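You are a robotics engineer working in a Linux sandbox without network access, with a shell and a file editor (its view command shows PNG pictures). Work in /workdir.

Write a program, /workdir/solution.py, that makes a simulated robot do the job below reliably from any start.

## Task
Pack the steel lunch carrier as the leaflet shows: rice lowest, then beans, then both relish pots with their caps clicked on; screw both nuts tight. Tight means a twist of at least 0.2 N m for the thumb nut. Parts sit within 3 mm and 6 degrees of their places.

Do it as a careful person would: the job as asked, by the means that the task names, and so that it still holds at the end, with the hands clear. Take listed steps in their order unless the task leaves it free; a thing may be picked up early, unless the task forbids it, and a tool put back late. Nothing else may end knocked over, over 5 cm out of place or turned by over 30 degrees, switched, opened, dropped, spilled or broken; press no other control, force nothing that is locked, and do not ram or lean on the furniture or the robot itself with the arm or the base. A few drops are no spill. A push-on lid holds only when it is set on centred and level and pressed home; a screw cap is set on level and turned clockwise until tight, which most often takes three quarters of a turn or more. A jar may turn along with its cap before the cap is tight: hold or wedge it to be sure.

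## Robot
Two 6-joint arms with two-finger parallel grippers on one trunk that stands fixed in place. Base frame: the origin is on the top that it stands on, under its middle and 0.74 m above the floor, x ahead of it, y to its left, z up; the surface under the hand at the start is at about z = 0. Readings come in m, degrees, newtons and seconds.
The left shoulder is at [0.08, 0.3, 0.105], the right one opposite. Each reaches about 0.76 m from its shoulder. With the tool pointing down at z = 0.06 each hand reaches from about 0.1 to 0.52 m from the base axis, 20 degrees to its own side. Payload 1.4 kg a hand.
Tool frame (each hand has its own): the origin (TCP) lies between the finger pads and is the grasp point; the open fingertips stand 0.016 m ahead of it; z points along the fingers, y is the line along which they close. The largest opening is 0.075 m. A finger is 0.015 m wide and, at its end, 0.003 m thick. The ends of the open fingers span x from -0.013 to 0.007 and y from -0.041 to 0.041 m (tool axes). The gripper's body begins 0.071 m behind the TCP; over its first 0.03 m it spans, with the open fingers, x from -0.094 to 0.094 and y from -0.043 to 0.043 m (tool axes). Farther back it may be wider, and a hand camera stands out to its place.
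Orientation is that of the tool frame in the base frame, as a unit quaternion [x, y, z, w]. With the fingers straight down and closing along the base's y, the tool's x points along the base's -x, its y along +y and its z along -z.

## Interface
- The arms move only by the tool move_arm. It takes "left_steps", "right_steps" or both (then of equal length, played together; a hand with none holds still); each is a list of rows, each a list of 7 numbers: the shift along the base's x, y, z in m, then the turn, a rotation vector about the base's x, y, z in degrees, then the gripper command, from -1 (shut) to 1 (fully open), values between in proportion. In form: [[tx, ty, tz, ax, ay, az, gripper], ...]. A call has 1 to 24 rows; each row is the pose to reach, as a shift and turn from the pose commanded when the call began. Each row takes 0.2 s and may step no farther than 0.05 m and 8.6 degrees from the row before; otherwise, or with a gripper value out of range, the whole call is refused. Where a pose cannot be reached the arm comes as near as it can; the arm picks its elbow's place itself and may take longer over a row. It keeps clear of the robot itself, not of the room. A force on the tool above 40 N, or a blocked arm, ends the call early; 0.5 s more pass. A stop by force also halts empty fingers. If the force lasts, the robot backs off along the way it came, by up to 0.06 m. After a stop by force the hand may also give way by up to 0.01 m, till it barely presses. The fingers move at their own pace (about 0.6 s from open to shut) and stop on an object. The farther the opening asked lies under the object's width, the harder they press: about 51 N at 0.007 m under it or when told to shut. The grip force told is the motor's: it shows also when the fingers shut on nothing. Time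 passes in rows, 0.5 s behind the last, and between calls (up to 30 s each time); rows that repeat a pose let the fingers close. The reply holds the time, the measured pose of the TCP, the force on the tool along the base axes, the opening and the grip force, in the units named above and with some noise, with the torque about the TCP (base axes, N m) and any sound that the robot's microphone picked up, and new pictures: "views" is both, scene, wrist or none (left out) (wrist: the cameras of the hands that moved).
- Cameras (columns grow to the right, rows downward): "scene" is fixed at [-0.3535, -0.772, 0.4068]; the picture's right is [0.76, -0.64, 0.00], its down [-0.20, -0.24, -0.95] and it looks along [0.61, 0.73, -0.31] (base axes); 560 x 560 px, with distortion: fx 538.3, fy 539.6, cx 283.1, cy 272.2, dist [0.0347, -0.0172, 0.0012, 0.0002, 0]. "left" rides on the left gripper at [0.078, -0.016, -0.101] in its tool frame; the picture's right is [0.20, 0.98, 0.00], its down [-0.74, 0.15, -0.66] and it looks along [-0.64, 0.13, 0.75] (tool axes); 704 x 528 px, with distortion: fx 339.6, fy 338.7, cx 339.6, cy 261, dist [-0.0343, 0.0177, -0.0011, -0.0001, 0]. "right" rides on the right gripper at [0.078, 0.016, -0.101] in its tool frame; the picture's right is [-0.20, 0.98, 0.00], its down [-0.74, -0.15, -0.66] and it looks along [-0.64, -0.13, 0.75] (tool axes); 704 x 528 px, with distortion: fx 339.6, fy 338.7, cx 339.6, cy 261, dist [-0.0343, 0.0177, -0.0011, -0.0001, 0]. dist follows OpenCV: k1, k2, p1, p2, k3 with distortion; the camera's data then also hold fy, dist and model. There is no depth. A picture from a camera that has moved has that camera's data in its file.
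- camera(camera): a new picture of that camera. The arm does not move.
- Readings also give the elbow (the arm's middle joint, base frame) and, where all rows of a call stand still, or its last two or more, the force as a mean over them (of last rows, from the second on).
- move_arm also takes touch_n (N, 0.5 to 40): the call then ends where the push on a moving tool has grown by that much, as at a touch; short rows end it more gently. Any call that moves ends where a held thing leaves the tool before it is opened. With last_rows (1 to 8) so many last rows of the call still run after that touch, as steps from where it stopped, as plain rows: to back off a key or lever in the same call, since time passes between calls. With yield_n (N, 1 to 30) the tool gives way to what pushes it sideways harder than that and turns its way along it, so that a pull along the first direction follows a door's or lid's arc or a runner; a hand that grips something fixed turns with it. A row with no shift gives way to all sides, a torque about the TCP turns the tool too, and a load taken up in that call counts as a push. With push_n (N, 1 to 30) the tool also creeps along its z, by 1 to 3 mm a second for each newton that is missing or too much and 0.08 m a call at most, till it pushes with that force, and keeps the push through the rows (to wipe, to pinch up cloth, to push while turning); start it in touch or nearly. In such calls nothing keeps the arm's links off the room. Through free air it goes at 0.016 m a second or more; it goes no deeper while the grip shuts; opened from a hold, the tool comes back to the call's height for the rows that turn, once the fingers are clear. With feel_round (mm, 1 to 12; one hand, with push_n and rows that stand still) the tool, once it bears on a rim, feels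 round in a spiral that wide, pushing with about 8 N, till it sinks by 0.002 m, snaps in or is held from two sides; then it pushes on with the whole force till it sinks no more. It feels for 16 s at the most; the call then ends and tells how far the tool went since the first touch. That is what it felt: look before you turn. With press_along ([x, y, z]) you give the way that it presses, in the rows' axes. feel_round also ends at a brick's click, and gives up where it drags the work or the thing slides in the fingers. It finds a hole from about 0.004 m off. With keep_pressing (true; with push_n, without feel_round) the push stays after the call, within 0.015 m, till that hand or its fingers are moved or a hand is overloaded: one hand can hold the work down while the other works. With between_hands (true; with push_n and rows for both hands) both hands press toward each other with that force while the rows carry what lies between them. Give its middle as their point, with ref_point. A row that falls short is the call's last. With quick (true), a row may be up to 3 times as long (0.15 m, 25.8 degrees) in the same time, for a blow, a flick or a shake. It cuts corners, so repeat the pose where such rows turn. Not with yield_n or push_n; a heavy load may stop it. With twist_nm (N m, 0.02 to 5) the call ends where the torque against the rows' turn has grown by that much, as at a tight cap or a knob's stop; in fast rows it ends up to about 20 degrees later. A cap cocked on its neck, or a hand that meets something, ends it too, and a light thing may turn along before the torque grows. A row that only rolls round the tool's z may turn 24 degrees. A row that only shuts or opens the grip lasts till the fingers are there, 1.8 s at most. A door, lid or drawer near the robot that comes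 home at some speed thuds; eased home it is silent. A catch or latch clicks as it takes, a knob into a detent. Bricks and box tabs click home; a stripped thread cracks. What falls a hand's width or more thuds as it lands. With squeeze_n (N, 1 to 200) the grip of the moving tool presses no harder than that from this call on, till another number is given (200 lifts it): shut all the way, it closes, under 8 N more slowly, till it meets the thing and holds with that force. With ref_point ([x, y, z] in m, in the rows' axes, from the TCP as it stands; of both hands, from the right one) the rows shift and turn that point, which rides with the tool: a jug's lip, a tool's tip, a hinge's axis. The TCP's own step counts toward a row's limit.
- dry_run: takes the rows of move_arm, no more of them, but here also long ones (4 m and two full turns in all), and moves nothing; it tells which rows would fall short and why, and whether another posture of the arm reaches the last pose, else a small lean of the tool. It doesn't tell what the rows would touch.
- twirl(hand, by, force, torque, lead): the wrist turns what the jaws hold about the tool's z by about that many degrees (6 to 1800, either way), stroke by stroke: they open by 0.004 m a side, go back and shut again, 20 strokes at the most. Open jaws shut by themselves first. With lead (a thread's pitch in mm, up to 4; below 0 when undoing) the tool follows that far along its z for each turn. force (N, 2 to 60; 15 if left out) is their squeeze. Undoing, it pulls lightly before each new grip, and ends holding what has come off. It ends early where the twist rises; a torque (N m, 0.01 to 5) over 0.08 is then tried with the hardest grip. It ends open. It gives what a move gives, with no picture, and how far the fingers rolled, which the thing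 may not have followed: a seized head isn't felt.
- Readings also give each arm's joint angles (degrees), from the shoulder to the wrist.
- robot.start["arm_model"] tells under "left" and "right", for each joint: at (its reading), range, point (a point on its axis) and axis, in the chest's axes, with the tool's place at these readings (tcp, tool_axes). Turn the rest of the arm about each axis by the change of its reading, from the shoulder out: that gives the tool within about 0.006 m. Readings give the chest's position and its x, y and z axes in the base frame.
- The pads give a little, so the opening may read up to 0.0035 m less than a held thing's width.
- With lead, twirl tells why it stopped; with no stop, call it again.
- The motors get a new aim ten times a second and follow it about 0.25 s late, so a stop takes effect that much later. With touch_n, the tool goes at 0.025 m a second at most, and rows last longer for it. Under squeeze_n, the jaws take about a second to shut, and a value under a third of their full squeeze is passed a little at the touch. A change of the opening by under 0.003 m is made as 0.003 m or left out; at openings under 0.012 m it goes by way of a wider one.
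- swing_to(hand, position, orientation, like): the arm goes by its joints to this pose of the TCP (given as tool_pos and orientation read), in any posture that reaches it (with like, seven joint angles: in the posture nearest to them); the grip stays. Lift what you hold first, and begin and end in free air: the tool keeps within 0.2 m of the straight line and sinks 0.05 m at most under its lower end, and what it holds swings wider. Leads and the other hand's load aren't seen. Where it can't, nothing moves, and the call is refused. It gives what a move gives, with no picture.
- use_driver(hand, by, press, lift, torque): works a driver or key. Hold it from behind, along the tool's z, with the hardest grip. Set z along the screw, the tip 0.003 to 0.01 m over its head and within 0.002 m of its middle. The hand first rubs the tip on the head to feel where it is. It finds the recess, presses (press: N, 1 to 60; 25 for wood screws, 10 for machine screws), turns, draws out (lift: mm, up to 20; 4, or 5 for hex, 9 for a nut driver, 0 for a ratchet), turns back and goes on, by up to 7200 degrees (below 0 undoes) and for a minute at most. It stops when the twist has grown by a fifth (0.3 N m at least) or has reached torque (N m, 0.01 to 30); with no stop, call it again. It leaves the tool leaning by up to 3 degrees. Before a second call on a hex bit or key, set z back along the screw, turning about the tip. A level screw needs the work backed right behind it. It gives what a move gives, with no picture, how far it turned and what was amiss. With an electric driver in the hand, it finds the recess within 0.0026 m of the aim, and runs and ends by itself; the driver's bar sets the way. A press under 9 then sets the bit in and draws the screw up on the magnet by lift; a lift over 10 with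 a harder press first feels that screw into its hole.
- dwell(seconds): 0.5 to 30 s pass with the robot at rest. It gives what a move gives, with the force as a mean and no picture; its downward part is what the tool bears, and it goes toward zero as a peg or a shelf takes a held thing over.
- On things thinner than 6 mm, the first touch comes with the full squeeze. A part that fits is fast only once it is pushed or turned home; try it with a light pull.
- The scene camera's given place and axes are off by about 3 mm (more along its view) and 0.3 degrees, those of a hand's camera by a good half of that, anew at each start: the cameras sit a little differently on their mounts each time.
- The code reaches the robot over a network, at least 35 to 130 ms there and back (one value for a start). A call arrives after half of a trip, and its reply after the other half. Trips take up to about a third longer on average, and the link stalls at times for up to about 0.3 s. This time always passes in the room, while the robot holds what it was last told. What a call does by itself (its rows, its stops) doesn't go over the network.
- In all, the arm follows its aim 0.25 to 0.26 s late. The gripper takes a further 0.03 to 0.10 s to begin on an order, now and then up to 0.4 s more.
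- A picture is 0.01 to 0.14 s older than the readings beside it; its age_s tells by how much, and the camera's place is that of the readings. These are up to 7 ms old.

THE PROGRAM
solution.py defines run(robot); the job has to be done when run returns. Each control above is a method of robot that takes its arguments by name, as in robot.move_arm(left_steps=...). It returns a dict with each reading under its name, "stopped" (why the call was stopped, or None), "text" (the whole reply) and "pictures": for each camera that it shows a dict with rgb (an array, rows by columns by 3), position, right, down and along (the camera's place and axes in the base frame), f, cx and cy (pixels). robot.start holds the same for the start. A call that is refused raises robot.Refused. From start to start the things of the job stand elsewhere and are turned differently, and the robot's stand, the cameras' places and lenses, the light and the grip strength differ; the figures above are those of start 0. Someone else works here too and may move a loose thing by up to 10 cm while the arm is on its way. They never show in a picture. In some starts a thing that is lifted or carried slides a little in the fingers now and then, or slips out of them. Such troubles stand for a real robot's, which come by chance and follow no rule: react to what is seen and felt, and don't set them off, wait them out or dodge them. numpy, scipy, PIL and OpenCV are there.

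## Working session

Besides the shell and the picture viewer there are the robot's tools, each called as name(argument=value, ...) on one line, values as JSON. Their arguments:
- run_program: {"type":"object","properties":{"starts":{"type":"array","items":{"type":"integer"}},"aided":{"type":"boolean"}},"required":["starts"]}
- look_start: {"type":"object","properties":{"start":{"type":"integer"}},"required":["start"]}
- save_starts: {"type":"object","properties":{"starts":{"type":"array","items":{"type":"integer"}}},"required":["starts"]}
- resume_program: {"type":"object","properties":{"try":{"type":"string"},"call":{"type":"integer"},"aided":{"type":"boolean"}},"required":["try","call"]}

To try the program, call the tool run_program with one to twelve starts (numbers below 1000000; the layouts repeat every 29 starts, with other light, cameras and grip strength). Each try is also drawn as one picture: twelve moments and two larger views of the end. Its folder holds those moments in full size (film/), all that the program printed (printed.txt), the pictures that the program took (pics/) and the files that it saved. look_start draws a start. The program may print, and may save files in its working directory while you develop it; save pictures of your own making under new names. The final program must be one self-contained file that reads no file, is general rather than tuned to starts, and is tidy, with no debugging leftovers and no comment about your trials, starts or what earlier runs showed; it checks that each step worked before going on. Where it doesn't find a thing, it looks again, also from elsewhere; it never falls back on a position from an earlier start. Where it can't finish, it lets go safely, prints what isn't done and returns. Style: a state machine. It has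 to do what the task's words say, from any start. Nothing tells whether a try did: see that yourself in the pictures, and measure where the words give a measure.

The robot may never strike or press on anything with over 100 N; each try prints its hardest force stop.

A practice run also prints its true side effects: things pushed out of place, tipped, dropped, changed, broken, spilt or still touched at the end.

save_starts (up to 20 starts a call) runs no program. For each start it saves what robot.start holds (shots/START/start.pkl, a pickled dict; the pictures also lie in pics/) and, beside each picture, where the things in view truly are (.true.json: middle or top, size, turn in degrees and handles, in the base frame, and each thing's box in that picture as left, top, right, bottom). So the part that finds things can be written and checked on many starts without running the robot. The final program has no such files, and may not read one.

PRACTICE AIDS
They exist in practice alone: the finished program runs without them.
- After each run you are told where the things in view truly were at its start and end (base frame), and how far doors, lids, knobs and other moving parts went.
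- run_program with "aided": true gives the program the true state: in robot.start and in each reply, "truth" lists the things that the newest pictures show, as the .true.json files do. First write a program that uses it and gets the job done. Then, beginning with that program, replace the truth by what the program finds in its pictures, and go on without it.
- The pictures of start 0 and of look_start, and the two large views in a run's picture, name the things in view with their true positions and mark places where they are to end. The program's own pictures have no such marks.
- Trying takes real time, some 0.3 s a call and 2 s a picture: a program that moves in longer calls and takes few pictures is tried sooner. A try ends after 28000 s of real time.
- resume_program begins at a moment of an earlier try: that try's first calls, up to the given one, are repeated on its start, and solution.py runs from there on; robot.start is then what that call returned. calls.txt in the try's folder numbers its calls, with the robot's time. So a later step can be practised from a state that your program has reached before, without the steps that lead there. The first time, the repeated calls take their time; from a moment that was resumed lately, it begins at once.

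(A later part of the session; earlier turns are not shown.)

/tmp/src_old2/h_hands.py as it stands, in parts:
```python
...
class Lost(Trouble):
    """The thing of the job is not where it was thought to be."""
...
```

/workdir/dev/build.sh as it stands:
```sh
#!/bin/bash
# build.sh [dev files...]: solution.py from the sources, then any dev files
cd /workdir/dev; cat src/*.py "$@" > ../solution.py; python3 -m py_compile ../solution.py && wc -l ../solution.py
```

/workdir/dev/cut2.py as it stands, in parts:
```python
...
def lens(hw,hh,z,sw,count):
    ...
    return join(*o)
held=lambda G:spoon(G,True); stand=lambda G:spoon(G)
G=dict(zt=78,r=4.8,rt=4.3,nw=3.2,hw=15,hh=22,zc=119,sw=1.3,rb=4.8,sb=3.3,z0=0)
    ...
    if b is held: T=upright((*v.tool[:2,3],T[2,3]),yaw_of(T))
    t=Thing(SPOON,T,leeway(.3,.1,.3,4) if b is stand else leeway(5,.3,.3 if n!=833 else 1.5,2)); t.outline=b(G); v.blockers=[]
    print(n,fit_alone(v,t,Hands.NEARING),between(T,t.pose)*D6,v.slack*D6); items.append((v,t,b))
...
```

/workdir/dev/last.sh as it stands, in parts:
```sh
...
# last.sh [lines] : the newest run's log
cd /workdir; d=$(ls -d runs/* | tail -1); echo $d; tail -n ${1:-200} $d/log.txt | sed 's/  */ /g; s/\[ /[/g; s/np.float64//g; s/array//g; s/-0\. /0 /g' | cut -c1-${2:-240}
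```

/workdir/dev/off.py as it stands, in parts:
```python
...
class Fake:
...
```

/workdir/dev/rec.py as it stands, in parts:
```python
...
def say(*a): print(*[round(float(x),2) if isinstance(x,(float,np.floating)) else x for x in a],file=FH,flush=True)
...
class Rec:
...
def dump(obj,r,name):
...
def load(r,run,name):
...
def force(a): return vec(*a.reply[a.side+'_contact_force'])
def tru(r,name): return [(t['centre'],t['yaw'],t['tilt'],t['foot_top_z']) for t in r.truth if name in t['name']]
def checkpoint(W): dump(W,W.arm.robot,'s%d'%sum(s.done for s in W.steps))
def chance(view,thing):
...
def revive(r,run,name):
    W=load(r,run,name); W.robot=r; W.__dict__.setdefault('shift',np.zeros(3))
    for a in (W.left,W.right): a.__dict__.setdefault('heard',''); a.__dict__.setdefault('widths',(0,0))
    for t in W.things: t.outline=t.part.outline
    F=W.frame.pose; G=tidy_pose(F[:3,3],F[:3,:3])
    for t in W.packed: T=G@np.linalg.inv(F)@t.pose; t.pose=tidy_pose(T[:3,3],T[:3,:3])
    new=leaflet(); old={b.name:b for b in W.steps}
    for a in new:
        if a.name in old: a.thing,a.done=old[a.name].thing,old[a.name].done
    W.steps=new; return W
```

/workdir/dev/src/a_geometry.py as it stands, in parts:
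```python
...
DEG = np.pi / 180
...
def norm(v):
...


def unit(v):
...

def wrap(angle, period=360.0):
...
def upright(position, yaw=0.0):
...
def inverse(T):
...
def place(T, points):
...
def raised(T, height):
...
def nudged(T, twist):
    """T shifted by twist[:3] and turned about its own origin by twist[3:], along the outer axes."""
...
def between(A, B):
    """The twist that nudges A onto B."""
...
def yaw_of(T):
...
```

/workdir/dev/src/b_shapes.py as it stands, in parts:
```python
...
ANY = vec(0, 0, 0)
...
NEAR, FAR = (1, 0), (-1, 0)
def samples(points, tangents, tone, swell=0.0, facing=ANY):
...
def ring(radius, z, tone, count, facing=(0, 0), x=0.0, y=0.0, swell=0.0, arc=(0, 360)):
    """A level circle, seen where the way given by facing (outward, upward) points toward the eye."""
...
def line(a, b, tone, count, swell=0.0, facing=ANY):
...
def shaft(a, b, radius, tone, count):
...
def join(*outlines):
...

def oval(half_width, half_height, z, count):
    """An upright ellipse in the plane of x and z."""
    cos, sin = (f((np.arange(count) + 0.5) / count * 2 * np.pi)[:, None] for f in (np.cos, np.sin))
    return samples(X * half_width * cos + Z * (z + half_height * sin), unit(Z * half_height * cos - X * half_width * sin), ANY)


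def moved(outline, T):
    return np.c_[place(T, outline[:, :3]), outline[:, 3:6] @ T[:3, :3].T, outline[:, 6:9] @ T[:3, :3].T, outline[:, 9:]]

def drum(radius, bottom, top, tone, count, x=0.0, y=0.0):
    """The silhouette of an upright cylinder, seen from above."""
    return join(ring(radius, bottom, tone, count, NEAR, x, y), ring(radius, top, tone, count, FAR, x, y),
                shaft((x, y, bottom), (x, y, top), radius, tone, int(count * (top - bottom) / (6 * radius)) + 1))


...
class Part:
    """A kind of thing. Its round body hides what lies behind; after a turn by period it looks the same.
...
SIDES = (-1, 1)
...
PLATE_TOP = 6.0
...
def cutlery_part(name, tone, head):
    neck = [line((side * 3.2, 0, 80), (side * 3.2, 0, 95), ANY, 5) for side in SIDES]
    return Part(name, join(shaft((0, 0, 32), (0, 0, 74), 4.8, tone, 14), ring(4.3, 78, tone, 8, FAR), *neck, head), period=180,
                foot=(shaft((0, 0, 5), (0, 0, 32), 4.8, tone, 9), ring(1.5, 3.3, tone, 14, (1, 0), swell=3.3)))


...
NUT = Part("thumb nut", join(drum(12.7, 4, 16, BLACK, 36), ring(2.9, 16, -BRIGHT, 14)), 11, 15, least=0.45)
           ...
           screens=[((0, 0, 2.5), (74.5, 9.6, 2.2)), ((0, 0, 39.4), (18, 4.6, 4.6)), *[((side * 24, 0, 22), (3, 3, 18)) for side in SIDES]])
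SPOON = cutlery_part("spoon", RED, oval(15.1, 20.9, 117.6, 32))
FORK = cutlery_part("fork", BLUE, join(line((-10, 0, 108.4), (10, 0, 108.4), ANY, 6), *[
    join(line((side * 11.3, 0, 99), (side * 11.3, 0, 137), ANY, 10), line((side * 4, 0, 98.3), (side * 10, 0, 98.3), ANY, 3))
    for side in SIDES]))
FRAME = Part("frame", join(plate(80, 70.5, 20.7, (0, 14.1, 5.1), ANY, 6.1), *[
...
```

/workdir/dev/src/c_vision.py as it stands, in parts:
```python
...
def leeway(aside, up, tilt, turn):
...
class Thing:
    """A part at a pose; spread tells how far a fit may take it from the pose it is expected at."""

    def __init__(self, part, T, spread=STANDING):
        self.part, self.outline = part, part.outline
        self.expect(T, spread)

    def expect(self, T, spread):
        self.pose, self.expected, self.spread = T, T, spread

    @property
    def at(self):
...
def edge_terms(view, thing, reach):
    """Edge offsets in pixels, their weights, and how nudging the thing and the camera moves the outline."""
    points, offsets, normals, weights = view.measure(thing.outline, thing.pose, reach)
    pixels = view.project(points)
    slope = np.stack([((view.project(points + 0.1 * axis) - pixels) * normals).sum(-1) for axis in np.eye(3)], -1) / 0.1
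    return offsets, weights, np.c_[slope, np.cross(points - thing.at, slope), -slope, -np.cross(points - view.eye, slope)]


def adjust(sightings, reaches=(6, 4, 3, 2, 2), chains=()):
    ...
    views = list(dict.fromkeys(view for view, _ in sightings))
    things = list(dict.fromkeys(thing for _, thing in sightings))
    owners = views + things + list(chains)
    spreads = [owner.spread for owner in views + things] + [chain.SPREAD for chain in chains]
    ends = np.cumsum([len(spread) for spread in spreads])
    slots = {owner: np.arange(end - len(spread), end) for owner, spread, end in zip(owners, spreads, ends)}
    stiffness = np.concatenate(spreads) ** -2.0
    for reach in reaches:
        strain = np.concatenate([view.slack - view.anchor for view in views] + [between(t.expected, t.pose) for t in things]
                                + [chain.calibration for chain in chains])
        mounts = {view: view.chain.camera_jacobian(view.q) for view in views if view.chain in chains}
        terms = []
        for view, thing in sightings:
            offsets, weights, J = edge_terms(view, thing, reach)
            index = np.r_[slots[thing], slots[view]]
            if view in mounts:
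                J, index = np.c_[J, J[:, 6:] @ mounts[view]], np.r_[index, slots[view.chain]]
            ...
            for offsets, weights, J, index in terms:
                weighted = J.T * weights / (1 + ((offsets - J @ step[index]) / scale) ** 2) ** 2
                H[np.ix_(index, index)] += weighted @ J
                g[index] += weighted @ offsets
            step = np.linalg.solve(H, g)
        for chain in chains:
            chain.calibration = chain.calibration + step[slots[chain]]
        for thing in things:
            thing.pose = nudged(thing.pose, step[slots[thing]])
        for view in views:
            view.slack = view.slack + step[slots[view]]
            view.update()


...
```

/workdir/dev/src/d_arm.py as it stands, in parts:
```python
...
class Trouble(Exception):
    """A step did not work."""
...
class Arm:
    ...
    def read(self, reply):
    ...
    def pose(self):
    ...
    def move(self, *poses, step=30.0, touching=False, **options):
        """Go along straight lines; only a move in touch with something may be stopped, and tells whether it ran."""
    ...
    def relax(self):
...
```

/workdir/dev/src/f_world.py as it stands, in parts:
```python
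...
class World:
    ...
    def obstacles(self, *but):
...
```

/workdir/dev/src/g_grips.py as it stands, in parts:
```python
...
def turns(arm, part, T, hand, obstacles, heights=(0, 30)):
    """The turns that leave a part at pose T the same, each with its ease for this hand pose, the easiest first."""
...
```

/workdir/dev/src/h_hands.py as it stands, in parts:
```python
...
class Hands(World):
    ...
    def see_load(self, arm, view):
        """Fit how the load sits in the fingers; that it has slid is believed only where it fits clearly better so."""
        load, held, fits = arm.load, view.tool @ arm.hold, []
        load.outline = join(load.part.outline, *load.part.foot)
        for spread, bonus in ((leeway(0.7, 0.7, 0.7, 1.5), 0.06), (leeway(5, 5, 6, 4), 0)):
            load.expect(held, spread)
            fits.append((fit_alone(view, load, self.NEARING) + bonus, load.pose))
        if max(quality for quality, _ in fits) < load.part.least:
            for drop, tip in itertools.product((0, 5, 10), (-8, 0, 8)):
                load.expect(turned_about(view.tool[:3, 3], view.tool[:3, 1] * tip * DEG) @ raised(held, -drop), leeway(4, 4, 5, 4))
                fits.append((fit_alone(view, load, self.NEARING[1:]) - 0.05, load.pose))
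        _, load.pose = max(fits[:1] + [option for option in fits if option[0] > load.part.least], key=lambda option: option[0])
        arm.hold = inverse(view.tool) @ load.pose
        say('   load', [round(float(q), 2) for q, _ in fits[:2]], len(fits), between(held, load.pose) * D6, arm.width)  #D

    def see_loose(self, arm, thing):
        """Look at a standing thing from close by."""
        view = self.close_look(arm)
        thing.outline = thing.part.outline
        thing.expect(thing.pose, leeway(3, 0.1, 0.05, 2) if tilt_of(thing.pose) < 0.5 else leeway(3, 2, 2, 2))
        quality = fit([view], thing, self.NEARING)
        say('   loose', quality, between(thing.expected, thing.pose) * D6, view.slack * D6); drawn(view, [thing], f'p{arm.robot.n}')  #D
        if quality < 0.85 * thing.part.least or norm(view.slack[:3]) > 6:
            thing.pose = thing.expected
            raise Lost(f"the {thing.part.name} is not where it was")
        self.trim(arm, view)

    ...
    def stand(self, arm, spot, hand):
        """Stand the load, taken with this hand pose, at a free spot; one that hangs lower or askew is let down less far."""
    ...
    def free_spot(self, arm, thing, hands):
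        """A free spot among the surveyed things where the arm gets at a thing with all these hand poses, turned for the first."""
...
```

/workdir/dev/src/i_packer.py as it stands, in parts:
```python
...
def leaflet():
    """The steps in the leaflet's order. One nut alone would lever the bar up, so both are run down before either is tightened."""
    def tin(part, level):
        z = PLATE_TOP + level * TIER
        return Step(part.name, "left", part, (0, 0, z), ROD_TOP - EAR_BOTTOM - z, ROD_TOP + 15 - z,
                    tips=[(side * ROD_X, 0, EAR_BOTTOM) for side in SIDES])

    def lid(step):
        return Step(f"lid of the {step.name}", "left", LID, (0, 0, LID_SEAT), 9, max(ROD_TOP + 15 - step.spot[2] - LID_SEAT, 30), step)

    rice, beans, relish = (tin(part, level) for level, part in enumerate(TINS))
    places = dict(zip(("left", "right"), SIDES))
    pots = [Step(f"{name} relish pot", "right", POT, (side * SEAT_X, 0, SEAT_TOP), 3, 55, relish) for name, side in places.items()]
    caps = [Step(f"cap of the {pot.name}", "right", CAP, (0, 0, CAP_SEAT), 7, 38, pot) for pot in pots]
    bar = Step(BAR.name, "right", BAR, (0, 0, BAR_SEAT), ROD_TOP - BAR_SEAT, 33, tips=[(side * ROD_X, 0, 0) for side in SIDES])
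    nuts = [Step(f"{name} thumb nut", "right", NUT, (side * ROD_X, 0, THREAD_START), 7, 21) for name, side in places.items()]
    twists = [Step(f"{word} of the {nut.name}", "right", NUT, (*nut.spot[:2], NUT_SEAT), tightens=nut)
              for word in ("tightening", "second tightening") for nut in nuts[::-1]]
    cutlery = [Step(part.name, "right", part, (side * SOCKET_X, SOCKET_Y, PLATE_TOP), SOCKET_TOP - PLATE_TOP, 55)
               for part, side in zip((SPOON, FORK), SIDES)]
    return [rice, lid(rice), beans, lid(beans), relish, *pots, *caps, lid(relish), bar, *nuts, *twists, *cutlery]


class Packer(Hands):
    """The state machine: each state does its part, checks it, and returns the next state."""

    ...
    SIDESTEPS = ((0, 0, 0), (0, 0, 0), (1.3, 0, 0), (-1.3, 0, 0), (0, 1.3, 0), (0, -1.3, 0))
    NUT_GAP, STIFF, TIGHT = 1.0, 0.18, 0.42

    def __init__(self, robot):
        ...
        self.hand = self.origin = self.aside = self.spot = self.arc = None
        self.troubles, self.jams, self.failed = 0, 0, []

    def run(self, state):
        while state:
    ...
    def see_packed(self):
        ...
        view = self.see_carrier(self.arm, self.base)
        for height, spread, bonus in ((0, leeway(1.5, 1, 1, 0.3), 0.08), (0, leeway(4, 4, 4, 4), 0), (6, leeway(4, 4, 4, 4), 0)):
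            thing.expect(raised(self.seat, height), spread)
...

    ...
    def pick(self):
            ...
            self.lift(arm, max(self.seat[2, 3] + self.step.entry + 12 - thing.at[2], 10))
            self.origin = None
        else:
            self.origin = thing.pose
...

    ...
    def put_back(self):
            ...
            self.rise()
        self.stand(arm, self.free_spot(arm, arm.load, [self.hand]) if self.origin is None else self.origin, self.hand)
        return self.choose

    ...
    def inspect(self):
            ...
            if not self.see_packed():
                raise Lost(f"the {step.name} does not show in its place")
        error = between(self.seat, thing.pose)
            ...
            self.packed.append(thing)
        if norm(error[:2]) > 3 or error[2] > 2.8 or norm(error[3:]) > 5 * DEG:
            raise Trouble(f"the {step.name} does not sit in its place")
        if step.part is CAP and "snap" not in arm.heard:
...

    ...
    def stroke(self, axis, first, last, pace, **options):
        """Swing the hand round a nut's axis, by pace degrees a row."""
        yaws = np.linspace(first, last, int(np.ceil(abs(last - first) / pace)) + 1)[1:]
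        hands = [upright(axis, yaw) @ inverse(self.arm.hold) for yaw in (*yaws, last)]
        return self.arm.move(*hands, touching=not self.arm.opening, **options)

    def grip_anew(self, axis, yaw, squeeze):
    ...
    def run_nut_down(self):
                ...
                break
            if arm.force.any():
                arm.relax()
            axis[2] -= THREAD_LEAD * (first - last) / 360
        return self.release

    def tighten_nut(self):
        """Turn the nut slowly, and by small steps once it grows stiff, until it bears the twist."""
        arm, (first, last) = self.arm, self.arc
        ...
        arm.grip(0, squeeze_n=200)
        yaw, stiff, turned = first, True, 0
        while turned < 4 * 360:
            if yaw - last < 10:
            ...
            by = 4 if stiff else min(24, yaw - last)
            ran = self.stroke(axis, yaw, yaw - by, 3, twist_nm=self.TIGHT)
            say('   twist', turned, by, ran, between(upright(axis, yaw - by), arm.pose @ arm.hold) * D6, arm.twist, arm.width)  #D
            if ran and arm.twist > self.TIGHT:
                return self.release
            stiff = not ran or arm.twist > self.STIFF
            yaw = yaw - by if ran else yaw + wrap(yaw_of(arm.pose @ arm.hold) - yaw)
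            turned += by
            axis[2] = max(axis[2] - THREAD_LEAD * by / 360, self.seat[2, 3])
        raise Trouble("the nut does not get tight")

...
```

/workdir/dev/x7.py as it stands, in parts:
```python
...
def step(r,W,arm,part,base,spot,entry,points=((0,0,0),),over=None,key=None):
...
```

View /tmp/m.png

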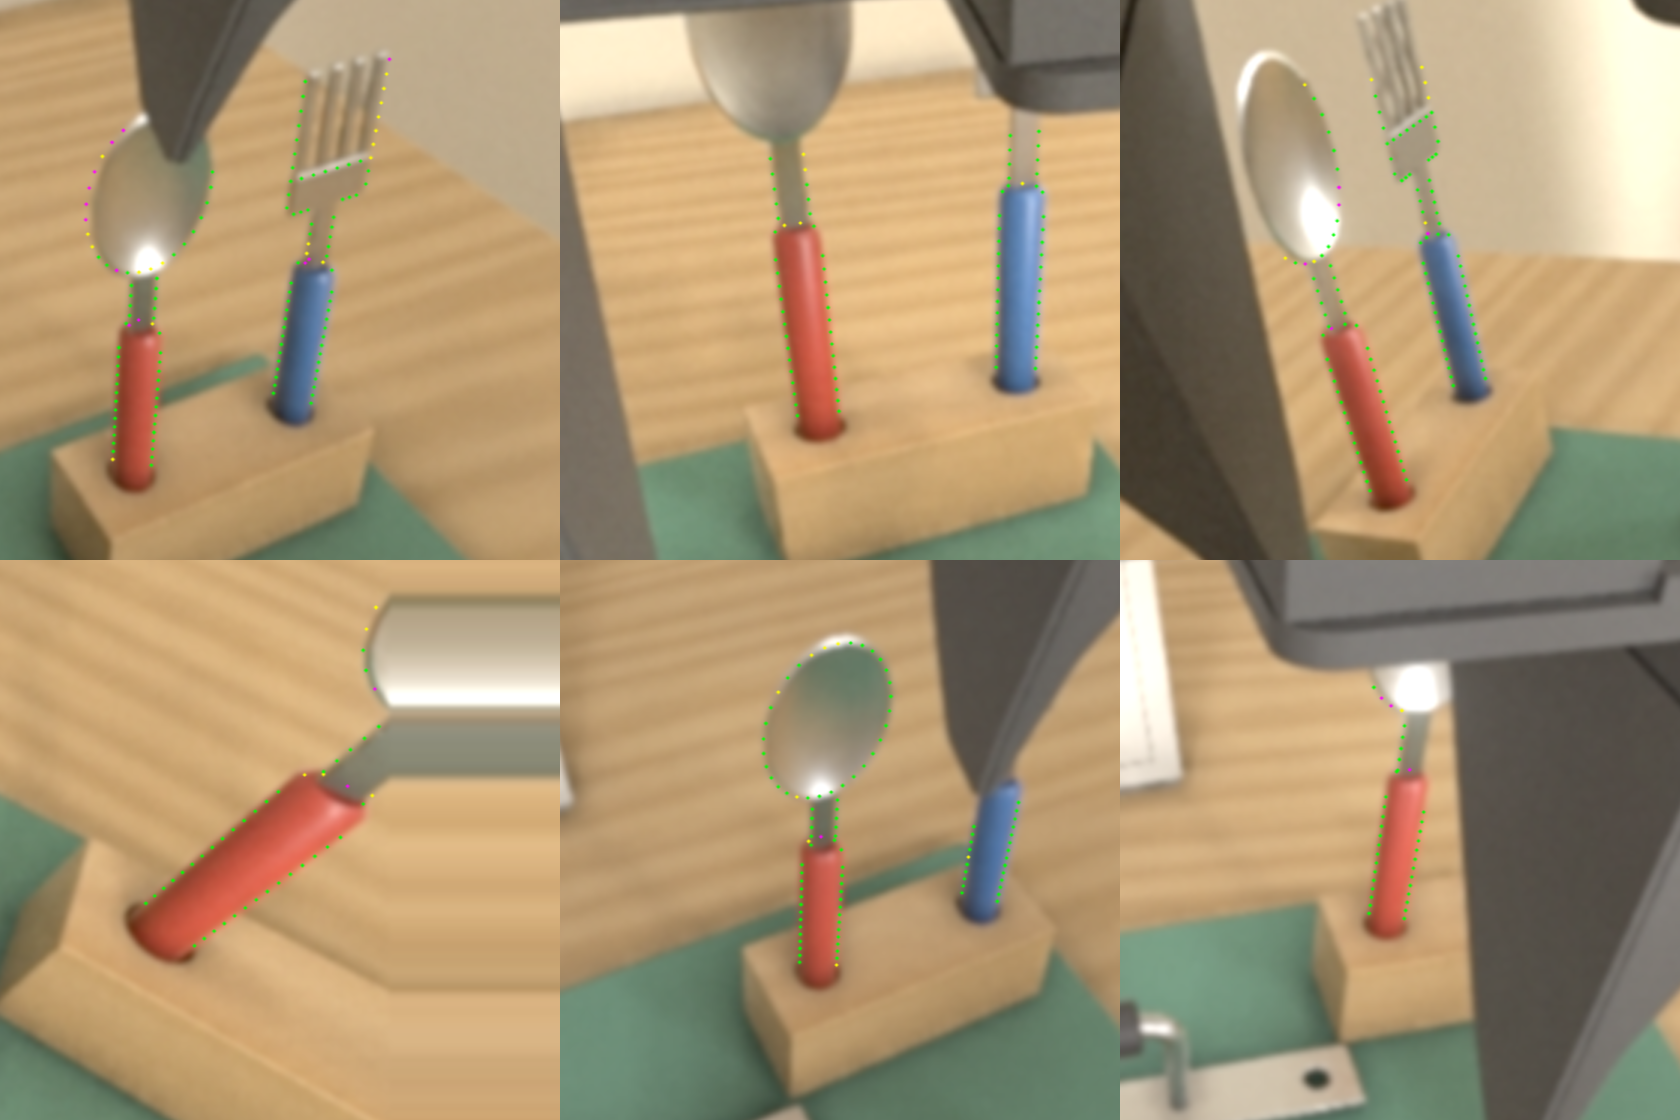

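```bash
cd /workdir; sed -i 's/held=lambda G:spoon(G,True); stand=lambda G:spoon(G)/held=lambda G,v=None:spoon(G,True); stand=lambda G,v=None:spoon(G)/; s/if b is held: T=upright.*/if b is held: T=shifted(T,{830:(0,-2,0),855:(0,1,0),833:(0,0.5,0)}[n])/; s/else leeway(5,.3,.3 if n!=833 else 1.5,2)/else leeway(.5,.3,.3 if n!=833 else 1.5,2)/' dev/cut2.py; python3 dev/cut2.py
```

```text
821 0.6274349724990101 [ 0.14 -0.15 -0.    0.3   0.31 -0.78] [ 0.58 -0.76  0.28  0.18  0.23  0.03]
824 0.6618318507895652 [ 0.16 -0.14 -0.    0.17  0.19 -0.92] [ 0.39 -0.59  0.02  0.14  0.21  0.05]
846 0.6551200014269312 [ 0.11 -0.1   0.    0.19  0.3   1.28] [ 0.43 -0.42  0.05  0.11  0.16  0.06]
849 0.634583160551441 [ 0.14 -0.12 -0.    0.15  0.15  1.37] [ 0.47 -0.63  0.02  0.19  0.16  0.05]
830 0.5506310276975599 [ 0.45 -0.2   0.02  0.16  0.31  0.55] [ 0.62 -0.46  0.36  0.16  0.24  0.05]
855 0.6493224761930715 [ 0.47 -0.08  0.04  0.02  0.16 -0.14] [ 0.53 -0.28  0.15  0.13  0.14  0.03]
833 0.7441459583060447 [ 0.05  0.08  0.02 -0.95  0.15  0.28] [ 0.55 -0.54  0.48  0.13  0.26  0.06]
{'zt': 77.33, 'r': 4.77, 'rt': 4.62, 'nw': 3.2, 'hw': 15.0, 'hh': 23.0, 'zc': 118.46, 'sw': 1.53, 'rb': 4.8, 'sb': 3.4, 'z0': 0.11}
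0.39523513649243597
0.5982460248297592 [ 0.17 -0.16 -0.    0.27  0.28 -2.04]
0.6544891843080002 [ 0.18 -0.15 -0.    0.16  0.17 -1.76]
0.6665386810127397 [ 0.09 -0.15 -0.    0.26  0.22  0.71]
0.6892290356978764 [ 0.12 -0.1  -0.    0.15  0.2   0.18]
0.5464871688790552 [ 0.47 -0.22  0.02  0.13  0.27  0.14]
0.6625897862479191 [ 0.47 -0.08  0.04  0.01  0.17  0.04]
0.7707838612653976 [ 0.11  0.03  0.02 -1.21  0.23  0.04]
```

View /tmp/m.png

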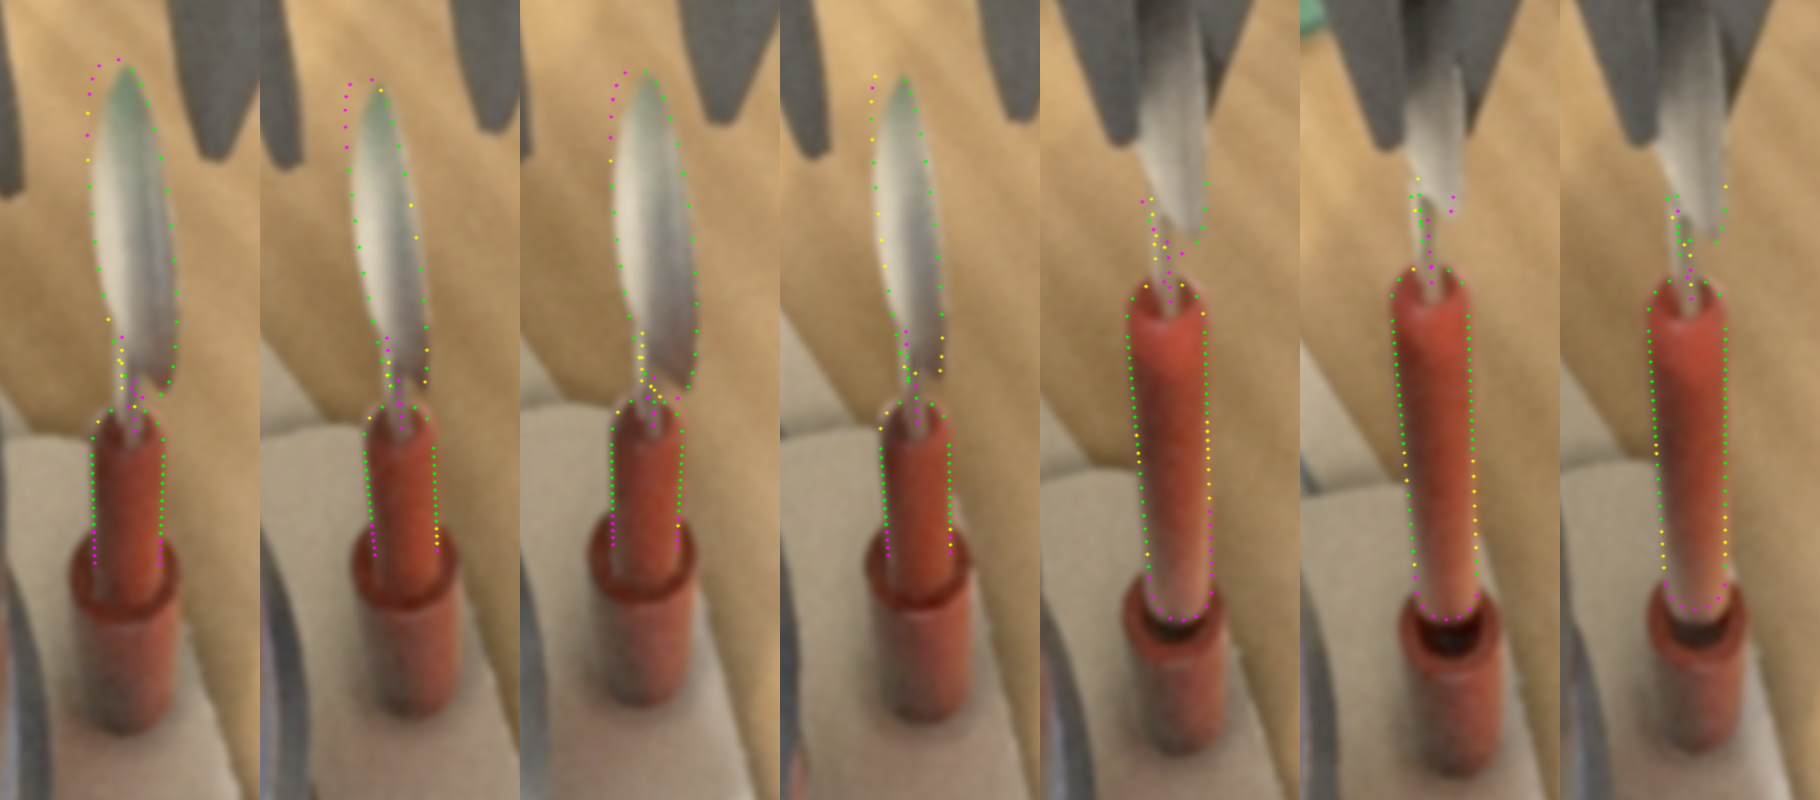

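```bash
cd /workdir; awk '/===== tightening of the right/{f=1} /===== spoon/{f=0} f' runs/033_start3/log.txt | grep -E "twist |=====|PLACED|TROUBLE" | sed 's/  */ /g; s/\[ /[/g; s/np.float64//g; s/array//g; s/-0\. /0 /g' | awk '/twist/{if($1=="#")next; printf "%s/%s/%s/%s/%s  ", $2,$3,substr($4,1,1),$(NF-2),$(NF-1); next} {print ""; print}' | tr -d ']' | cut -c1-2600
```

```text
===== tightening of the right thumb nut
0/4/T//0.05  4/24/T/0.72/0.0  28/24/T/-0.02/0.05  52/24/T/-0.14/0.05  76/24/T/0.38/0.02  100/24/T/0.17/0.06  124/24/T/0.28/0.04  148/24/T/-0.03/0.07  172/24/T/-0.12/0.05  196/24/T/0.37/0.07  220/24/T//0.05  244/24/T/0.43/0.06  268/24/T//0.07  292/24/T/1.39/0.18  316/24/T//0.26  340/4/T/1.95/0.24  344/4/T/2.23/0.32  348/4/T/2.21/0.32  352/4/T//0.32  356/4/T/2.72/0.38  360/4/F/2.82/-0.07  364/4/F/2.92/0.01  368/4/F//-0.06  372/4/T/2.11/0.24  376/4/T/3.09/0.44  
 PLACED tightening of the right thumb nut [0.89, 0.77, 0.19 [0.49 -1.2 -0.6 0.08 0.07 0.  ('TRUE', ([63.9, 0.2, 155. ), 38, 0)

===== tightening of the left thumb nut
0/4/T/0.44/0.08  4/24/T/0.44/0.1  28/24/T/0.47/0.02  52/24/T/0.24/0.12  76/24/T/0.05/0.1  100/24/T/0.53/0.12  124/24/T/0.87/0.18  148/24/T/0.81/0.21  172/4/T/0.86/0.17  176/24/T/0.98/0.21  200/4/T/1.21/0.23  204/4/T/0.98/0.19  208/4/T/0.77/0.2  212/4/T/0.98/0.2  216/4/T/1.15/0.27  220/4/T/1.12/0.24  224/4/T/0.99/0.25  228/4/T/1.25/0.2  232/4/T//0.2  236/4/T//0.22  240/4/T/1.34/0.21  244/4/T/1.45/0.29  248/4/T/1.18/0.21  252/4/T/1.69/0.24  256/4/T/1.66/0.3  260/4/T/1.51/0.3  264/4/T/1.75/0.33  268/4/T/2.05/0.41  272/4/T/2.19/0.38  276/4/T/2.25/0.35  280/4/T/2.42/0.41  284/4/T/2.75/0.43  
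 PLACED tightening of the left thumb nut [0.76, 0.85, 0.81 [-0.16 -3.23 2.38 -0.65 0.27 -0.14 ('TRUE', ([-63.6, -0.1, 156. ), 150, 0)

TROUBLE the tightening of the left thumb nut does not sit in its place 680
0/4/F/2.72/-0.11  4/4/F/3.05/-0.03  8/4/F//-0.06  12/4/F/2.96/-0.03  16/4/T/2.55/0.32  20/4/T/1.71/0.29  24/4/T/2.13/0.42  28/4/T//0.37  32/4/T/2.63/0.5  
 PLACED tightening of the left thumb nut [0.76, 0.81, 0.16 [0.62 -2.54 1.7 -0.27 -0.6 -0.26 ('TRUE', ([-63.6, -0.1, 156. ), 141, 0)

===== second tightening of the right thumb nut
0/4/F//-0.07  4/4/F/3.66/-0.07  8/4/F/3.54/-0.07  12/4/F/3.46/0.01  16/4/F/3.73/-0.02  20/4/F/3.86/-0.1  24/4/F/3.53/0.03  28/4/F/4.03/-0.04  32/4/F/3.71/0.02  36/4/F/3.81/0.06  40/4/F/3.96/-0.03  44/4/F/3.58/0.02  48/4/F/3.91/0.01  52/4/F/3.79/0.05  56/4/F/3.96/-0.01  60/4/F/3.71/0.01  64/4/F/3.73/-0.04  68/4/F/3.99/0.03  72/4/F//0.03  76/4/F//0.0  80/4/F/3.82/0.03  84/4/F/3.97/0.04  88/4/F/4.03/0.12  92/4/F/3.77/0.05  96/4/F/4.03/-0.02  100/4/F/3.81/-0.05  104/4/F/3.77/-0.05  108/4/F/3.64/0.02  112/4/F/3.93/-0.04  116/4/F/3.97/0.0  120/4/F/3.88/0.09  124/4/F//-0.04  128/4/F/3.88/0.19  132/4/F/3.96/0.02  136/4/F/3.97/0.08  140/4/F/4.12/0.08  144/4/F/3.82/-0.02  148/4/F//0.05  152/4/F/3.99/0.07  156/4/F//-0.02  160/4/F/3.81/0.09  164/4/F/4.02/-0.05  168/4/F/3.89/0.01  172/4/F//0.03  176/4/F/4.03/0.09  180/4/F/3.87/0.05  184/4/F//-0.02  188/4/F/3.83/0.03  192/4/F/3.93/0.01  196/4/F/3.84/0.05  200/4/F/3.63/0.0  204/4/F/4.09/-0.03  208/4/F/3.96/0.03  212/4/F/3.68/0.03  216/4/F/3.98/-0.01  220/4/F/3.88/-0.01  224/4/F/3.79/0.05  228/4/F/3.75/-0.06  232/4/F/3.55/-0.01  236/4/F/3.83/0.08  240/4/F/3.84/0.09  244/4/F/3.92/0.09  248/4/F/3.87/0.04  252/4/F//0.1  256/4/F/4.04/0.0  260/4/F//0.08  264/4/F/3.93/0.07  268/4/T/2.96/0.41  272/4/T/4.79/0.67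  
 PLACED second tightening of the right thumb nut [0.87, 0.76, 0.15 [0.77 -0.95 -0.48 0.1 -0.02 0  ('TRUE', ([64.6, -0.7, 156. ), 32, 0)

===== second tightening of the left thumb nut
0/4/F/3.37/0.1  4/4/T//0.36  8/4/T/3.25/0.41  12/4/T/3.42/0.44  
 PLACED second tightening of the left thumb nut [0.82, 0.88, 0.19 [0.73 -1.55 1.27 -0.52 -0.46 -0.07 ('TRUE', ([-64.3, 0.1, 156. ), 132, 0)
```

```bash
cd /workdir/dev; python3 - <<'E'
import re
def sub(f,a,b,n=1):
    s=open('src/'+f).read(); assert s.count(a)==n,(f,a,s.count(a)); open('src/'+f,'w').write(s.replace(a,b))
# shapes
sub('b_shapes.py','''def oval(half_width, half_height, z, count):
    """An upright ellipse in the plane of x and z."""
    cos, sin = (f((np.arange(count) + 0.5) / count * 2 * np.pi)[:, None] for f in (np.cos, np.sin))
    return samples(X * half_width * cos + Z * (z + half_height * sin), unit(Z * half_height * cos - X * half_width * sin), ANY)


''','')
sub('b_shapes.py','''def drum(radius''','''def lens(half_width, half_height, z, swell, count):
    """An upright ellipse in the plane of x and z, with a round edge."""
    cos, sin = (f((np.arange(count) + 0.5) / count * 2 * np.pi)[:, None] for f in (np.cos, np.sin))
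    across, up = X * (half_width - swell), Z * (half_height - swell)
    face = samples(Z * z + across * cos + up * sin, unit(up * cos - across * sin), ANY, swell, -Y)
    return join(face, moved(face, upright((0, 0, 0), 180)))


def drum(radius''')
sub('b_shapes.py','''    neck = [line((side * 3.2, 0, 80), (side * 3.2, 0, 95), ANY, 5) for side in SIDES]
    return Part(name, join(shaft((0, 0, 32), (0, 0, 74), 4.8, tone, 14), ring(4.3, 78, tone, 8, FAR), *neck, head), period=180,
                foot=(shaft((0, 0, 5), (0, 0, 32), 4.8, tone, 9), ring(1.5, 3.3, tone, 14, (1, 0), swell=3.3)))''',
'''    neck = [line((side * 3.2, 0, 82), (side * 3.2, 0, 96), ANY, 4) for side in SIDES]
    return Part(name, join(shaft((0, 0, 44), (0, 0, 74), 4.8, tone, 14), ring(3.6, 76.4, tone, 16, FAR, swell=1), *neck, head), period=180,
                foot=(shaft((0, 0, 5), (0, 0, 44), 4.8, ANY, 10), ring(1.4, 3.4, ANY, 24, NEAR, swell=3.4)),
                unseen=[(0, 0, z, 4.8) for z in range(5, 44, 6)])''')
sub('b_shapes.py','oval(15.1, 20.9, 117.6, 32)','lens(15, 22.6, 118.5, 1.1, 32)')
sub('b_shapes.py','''    join(line((side * 11.3, 0, 99), (side * 11.3, 0, 137), ANY, 10), line((side * 4, 0, 98.3), (side * 10, 0, 98.3), ANY, 3))
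    for side in SIDES]))''','''    join(shaft((side * 9.8, 0, 99), (side * 9.8, 0, 137), 1.3, ANY, 8), line((side * 4, 0, 98.3), (side * 10, 0, 98.3), ANY, 3))
    for side in SIDES]))
CUTLERY = (SPOON, FORK)''')
# pivot
sub('c_vision.py','''    """A part at a pose; spread tells how far a fit may take it from the pose it is expected at."""''',
 '''    """A part at a pose; spread tells how far a fit may shift it from the expected pose, and turn it about its pivot."""''')
sub('c_vision.py','''    def expect(self, T, spread):
        self.pose, self.expected, self.spread = T, T, spread
''','''    def expect(self, T, spread, pivot=(0, 0, 0)):
        self.pose, self.expected, self.spread, self.pivot = T, T, spread, pose(pivot)

    @property
    def strain(self):
        return between(self.expected @ self.pivot, self.pose @ self.pivot)
''')
sub('c_vision.py','''    return offsets, weights, np.c_[slope, np.cross(points - thing.at, slope), -slope, -np.cross(points - view.eye, slope)]''',
'''    pivot = (thing.pose @ thing.pivot)[:3, 3]
    return offsets, weights, np.c_[slope, np.cross(points - pivot, slope), -slope, -np.cross(points - view.eye, slope)]''')
sub('c_vision.py','[between(t.expected, t.pose) for t in things]','[thing.strain for thing in things]')
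sub('c_vision.py','thing.pose = nudged(thing.pose, step[slots[thing]])','thing.pose = nudged(thing.pose @ thing.pivot, step[slots[thing]]) @ inverse(thing.pivot)')
sub('h_hands.py','''        for spread, bonus in ((leeway(0.7, 0.7, 0.7, 1.5), 0.06), (leeway(5, 5, 6, 4), 0)):
            load.expect(held, spread)
''','''        pinched = place(inverse(arm.hold), (0, 0, 5))
        firm, slid = (leeway(0.5, 0.7, 0.5, 0.3), leeway(1, 5, 6, 0.3)) if load.part in CUTLERY else (leeway(0.7, 0.7, 0.7, 1.5), leeway(4, 4, 6, 4))
        for spread, bonus in ((firm, 0.06), (slid, 0)):
            load.expect(held, spread, pinched)
''')
sub('h_hands.py','raised(held, -drop), leeway(4, 4, 5, 4))','raised(held, -drop), slid, pinched)')
sub('h_hands.py','''thing.expect(thing.pose, leeway(3, 0.1, 0.05, 2) if tilt_of''','''thing.expect(thing.pose, leeway(3, 0.1, 0.05, 8 if thing.part in CUTLERY else 2) if tilt_of''')
# packer
sub('i_packer.py','SOCKET_TOP - PLATE_TOP, 55)\n               for part, side in zip((SPOON, FORK), SIDES)]','SOCKET_TOP - PLATE_TOP, 70)\n               for part, side in zip(CUTLERY, SIDES)]')
sub('i_packer.py','NUT_GAP, STIFF, TIGHT = 1.0, 0.18, 0.42','NUT_GAP, STIFF, TIGHT = 1.0, 0.13, 0.33')
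sub('i_packer.py','self.troubles, self.jams, self.failed = 0, 0, []\n\n    def run','self.troubles, self.jams, self.failed, self.idle_twists = 0, 0, [], []\n\n    def run')
sub('i_packer.py','''        for height, spread, bonus in ((0, leeway(1.5, 1, 1, 0.3), 0.08), (0, leeway(4, 4, 4, 4), 0), (6, leeway(4, 4, 4, 4), 0)):''',
'''        seated, astray = (leeway(0.7, 1, 1, 3), leeway(1, 4, 4, 4)) if thing.part in (NUT, *CUTLERY) else (leeway(1.5, 1, 1, 0.3), leeway(4, 4, 4, 4))
        for height, spread, bonus in ((0, seated, 0.12), (0, astray, 0), (6, astray, 0)):''')
sub('i_packer.py','''        if norm(error[:2]) > 3 or error[2] > 2.8 or norm(error[3:]) > 5 * DEG:
            raise Trouble(f"the {step.name} does not sit in its place")''','''        if norm(error[:2]) > 3 or error[2] > 3 or norm(error[3:]) > 6 * DEG:
            raise Trouble(f"the {step.part.name} does not sit in its place")''')
sub('i_packer.py','raise Lost(f"the {step.name} does not show in its place")','raise Lost(f"the {step.part.name} does not show in its place")')
sub('i_packer.py','''            self.origin = None
        else:''','''        else:''')
sub('i_packer.py','''        self.stand(arm, self.free_spot(arm, arm.load, [self.hand]) if self.origin is None else self.origin, self.hand)''',
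'''        rating, spot = turns(arm, arm.load.part, self.origin, self.hand, self.obstacles(arm.load))[0]
        self.stand(arm, spot if rating > 0 or arm.load.part in CUTLERY else self.free_spot(arm, arm.load, [self.hand]), self.hand)''')
sub('i_packer.py','''            if arm.force.any():
                arm.relax()
''','''            self.idle_twists.append(arm.twist)
            if arm.force.any():
                arm.relax()
''')
sub('i_packer.py','''        """Turn the nut slowly, and by small steps once it grows stiff, until it bears the twist."""''',
'''        """Turn the nut slowly, and by small steps once it grows stiff, until it bears the twist beyond the arm's own friction."""''')
sub('i_packer.py','''        yaw, stiff, turned = first, True, 0
''','''        yaw, stiff, turned, friction = first, True, 0, np.clip(np.median(self.idle_twists or [0]), 0.04, 0.2)
''')
sub('i_packer.py','''            ran = self.stroke(axis, yaw, yaw - by, 3, twist_nm=self.TIGHT)''','''            ran = self.stroke(axis, yaw, yaw - by, 3, twist_nm=self.TIGHT + 0.1)''')
sub('i_packer.py','''            if ran and arm.twist > self.TIGHT:
                return self.release
            stiff = not ran or arm.twist > self.STIFF
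            yaw = yaw - by if ran else yaw + wrap(yaw_of(arm.pose @ arm.hold) - yaw)
            turned += by
''','''            if not ran or arm.twist - friction > self.TIGHT:
                return self.release
            yaw, stiff, turned = yaw - by, arm.twist - friction > self.STIFF, turned + by
''')
s=open('rec.py').read()
s=s.replace("    for t in W.things: t.outline=t.part.outline\n","    for t in W.things: t.outline=t.part.outline; t.__dict__.setdefault('pivot',np.eye(4))\n    W.__dict__.setdefault('idle_twists',[])\n")
open('rec.py','w').write(s)
E
grep -n "== state" ../runs/033_start3/log.txt; grep -E "^ *# " ../runs/033_start3/log.txt | awk '{$2=""; print}' | sed 's/[0-9.-]\+/N/g' | sort | uniq -c | sort -rn | head | cut -c1-260
cat > x11.py <<'E'
def run(robot):
    r=Rec(robot); W=Packer(r)
    W.run(W.survey_all)
E
./build.sh rec.py x11.py
```

```text
2:== state s11 at call 358
35:== state s12 at call 471
68:== state s13 at call 581
113:== state s14 at call 628
190:== state s15 at call 700
343:== state s16 at call 781
365:== state s17 at call 797
     75 #  move_arm stopped in row N (right hand): the torque grew by the amount asked; the commanded pose is now the measured one
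      2 #  dry_run {'every row is in reach': ''}
1881 ../solution.py
```

```bash
cd /workdir/dev; python3 - <<'E'
def sub(f,a,b,n=1):
    s=open('src/'+f).read(); assert s.count(a)==n,(f,a,s.count(a)); open('src/'+f,'w').write(s.replace(a,b))
sub('i_packer.py','''        """Swing the hand round a nut's axis, by pace degrees a row."""''','''        """Swing the hand round a nut's axis, by pace degrees a row; tells whether it ran without a stop by twist."""''')
sub('i_packer.py','''        return self.arm.move(*hands, touching=not self.arm.opening, **options)
''','''        ran = self.arm.move(*hands, touching=not self.arm.opening, **options)
        if not ran and "torque" not in (self.arm.reply["stopped"] or ""):
            raise Trouble("the hand was stopped while it turned the nut")
        return ran
''')
s=open('rec.py').read()
s=s.replace("def checkpoint(W): dump(W,W.arm.robot,'s%d'%sum(s.done for s in W.steps))","def checkpoint(W): dump(W,W.arm.robot,'s%d'%sum(s.done for s in W.steps)); say('clock',time.time()-W.robot.t0,'cpu',time.process_time(),'sim',W.robot.last.get('time_s'))")
open('rec.py','w').write(s)
E
./build.sh rec.py x11.py
```

```text
1884 ../solution.py
```

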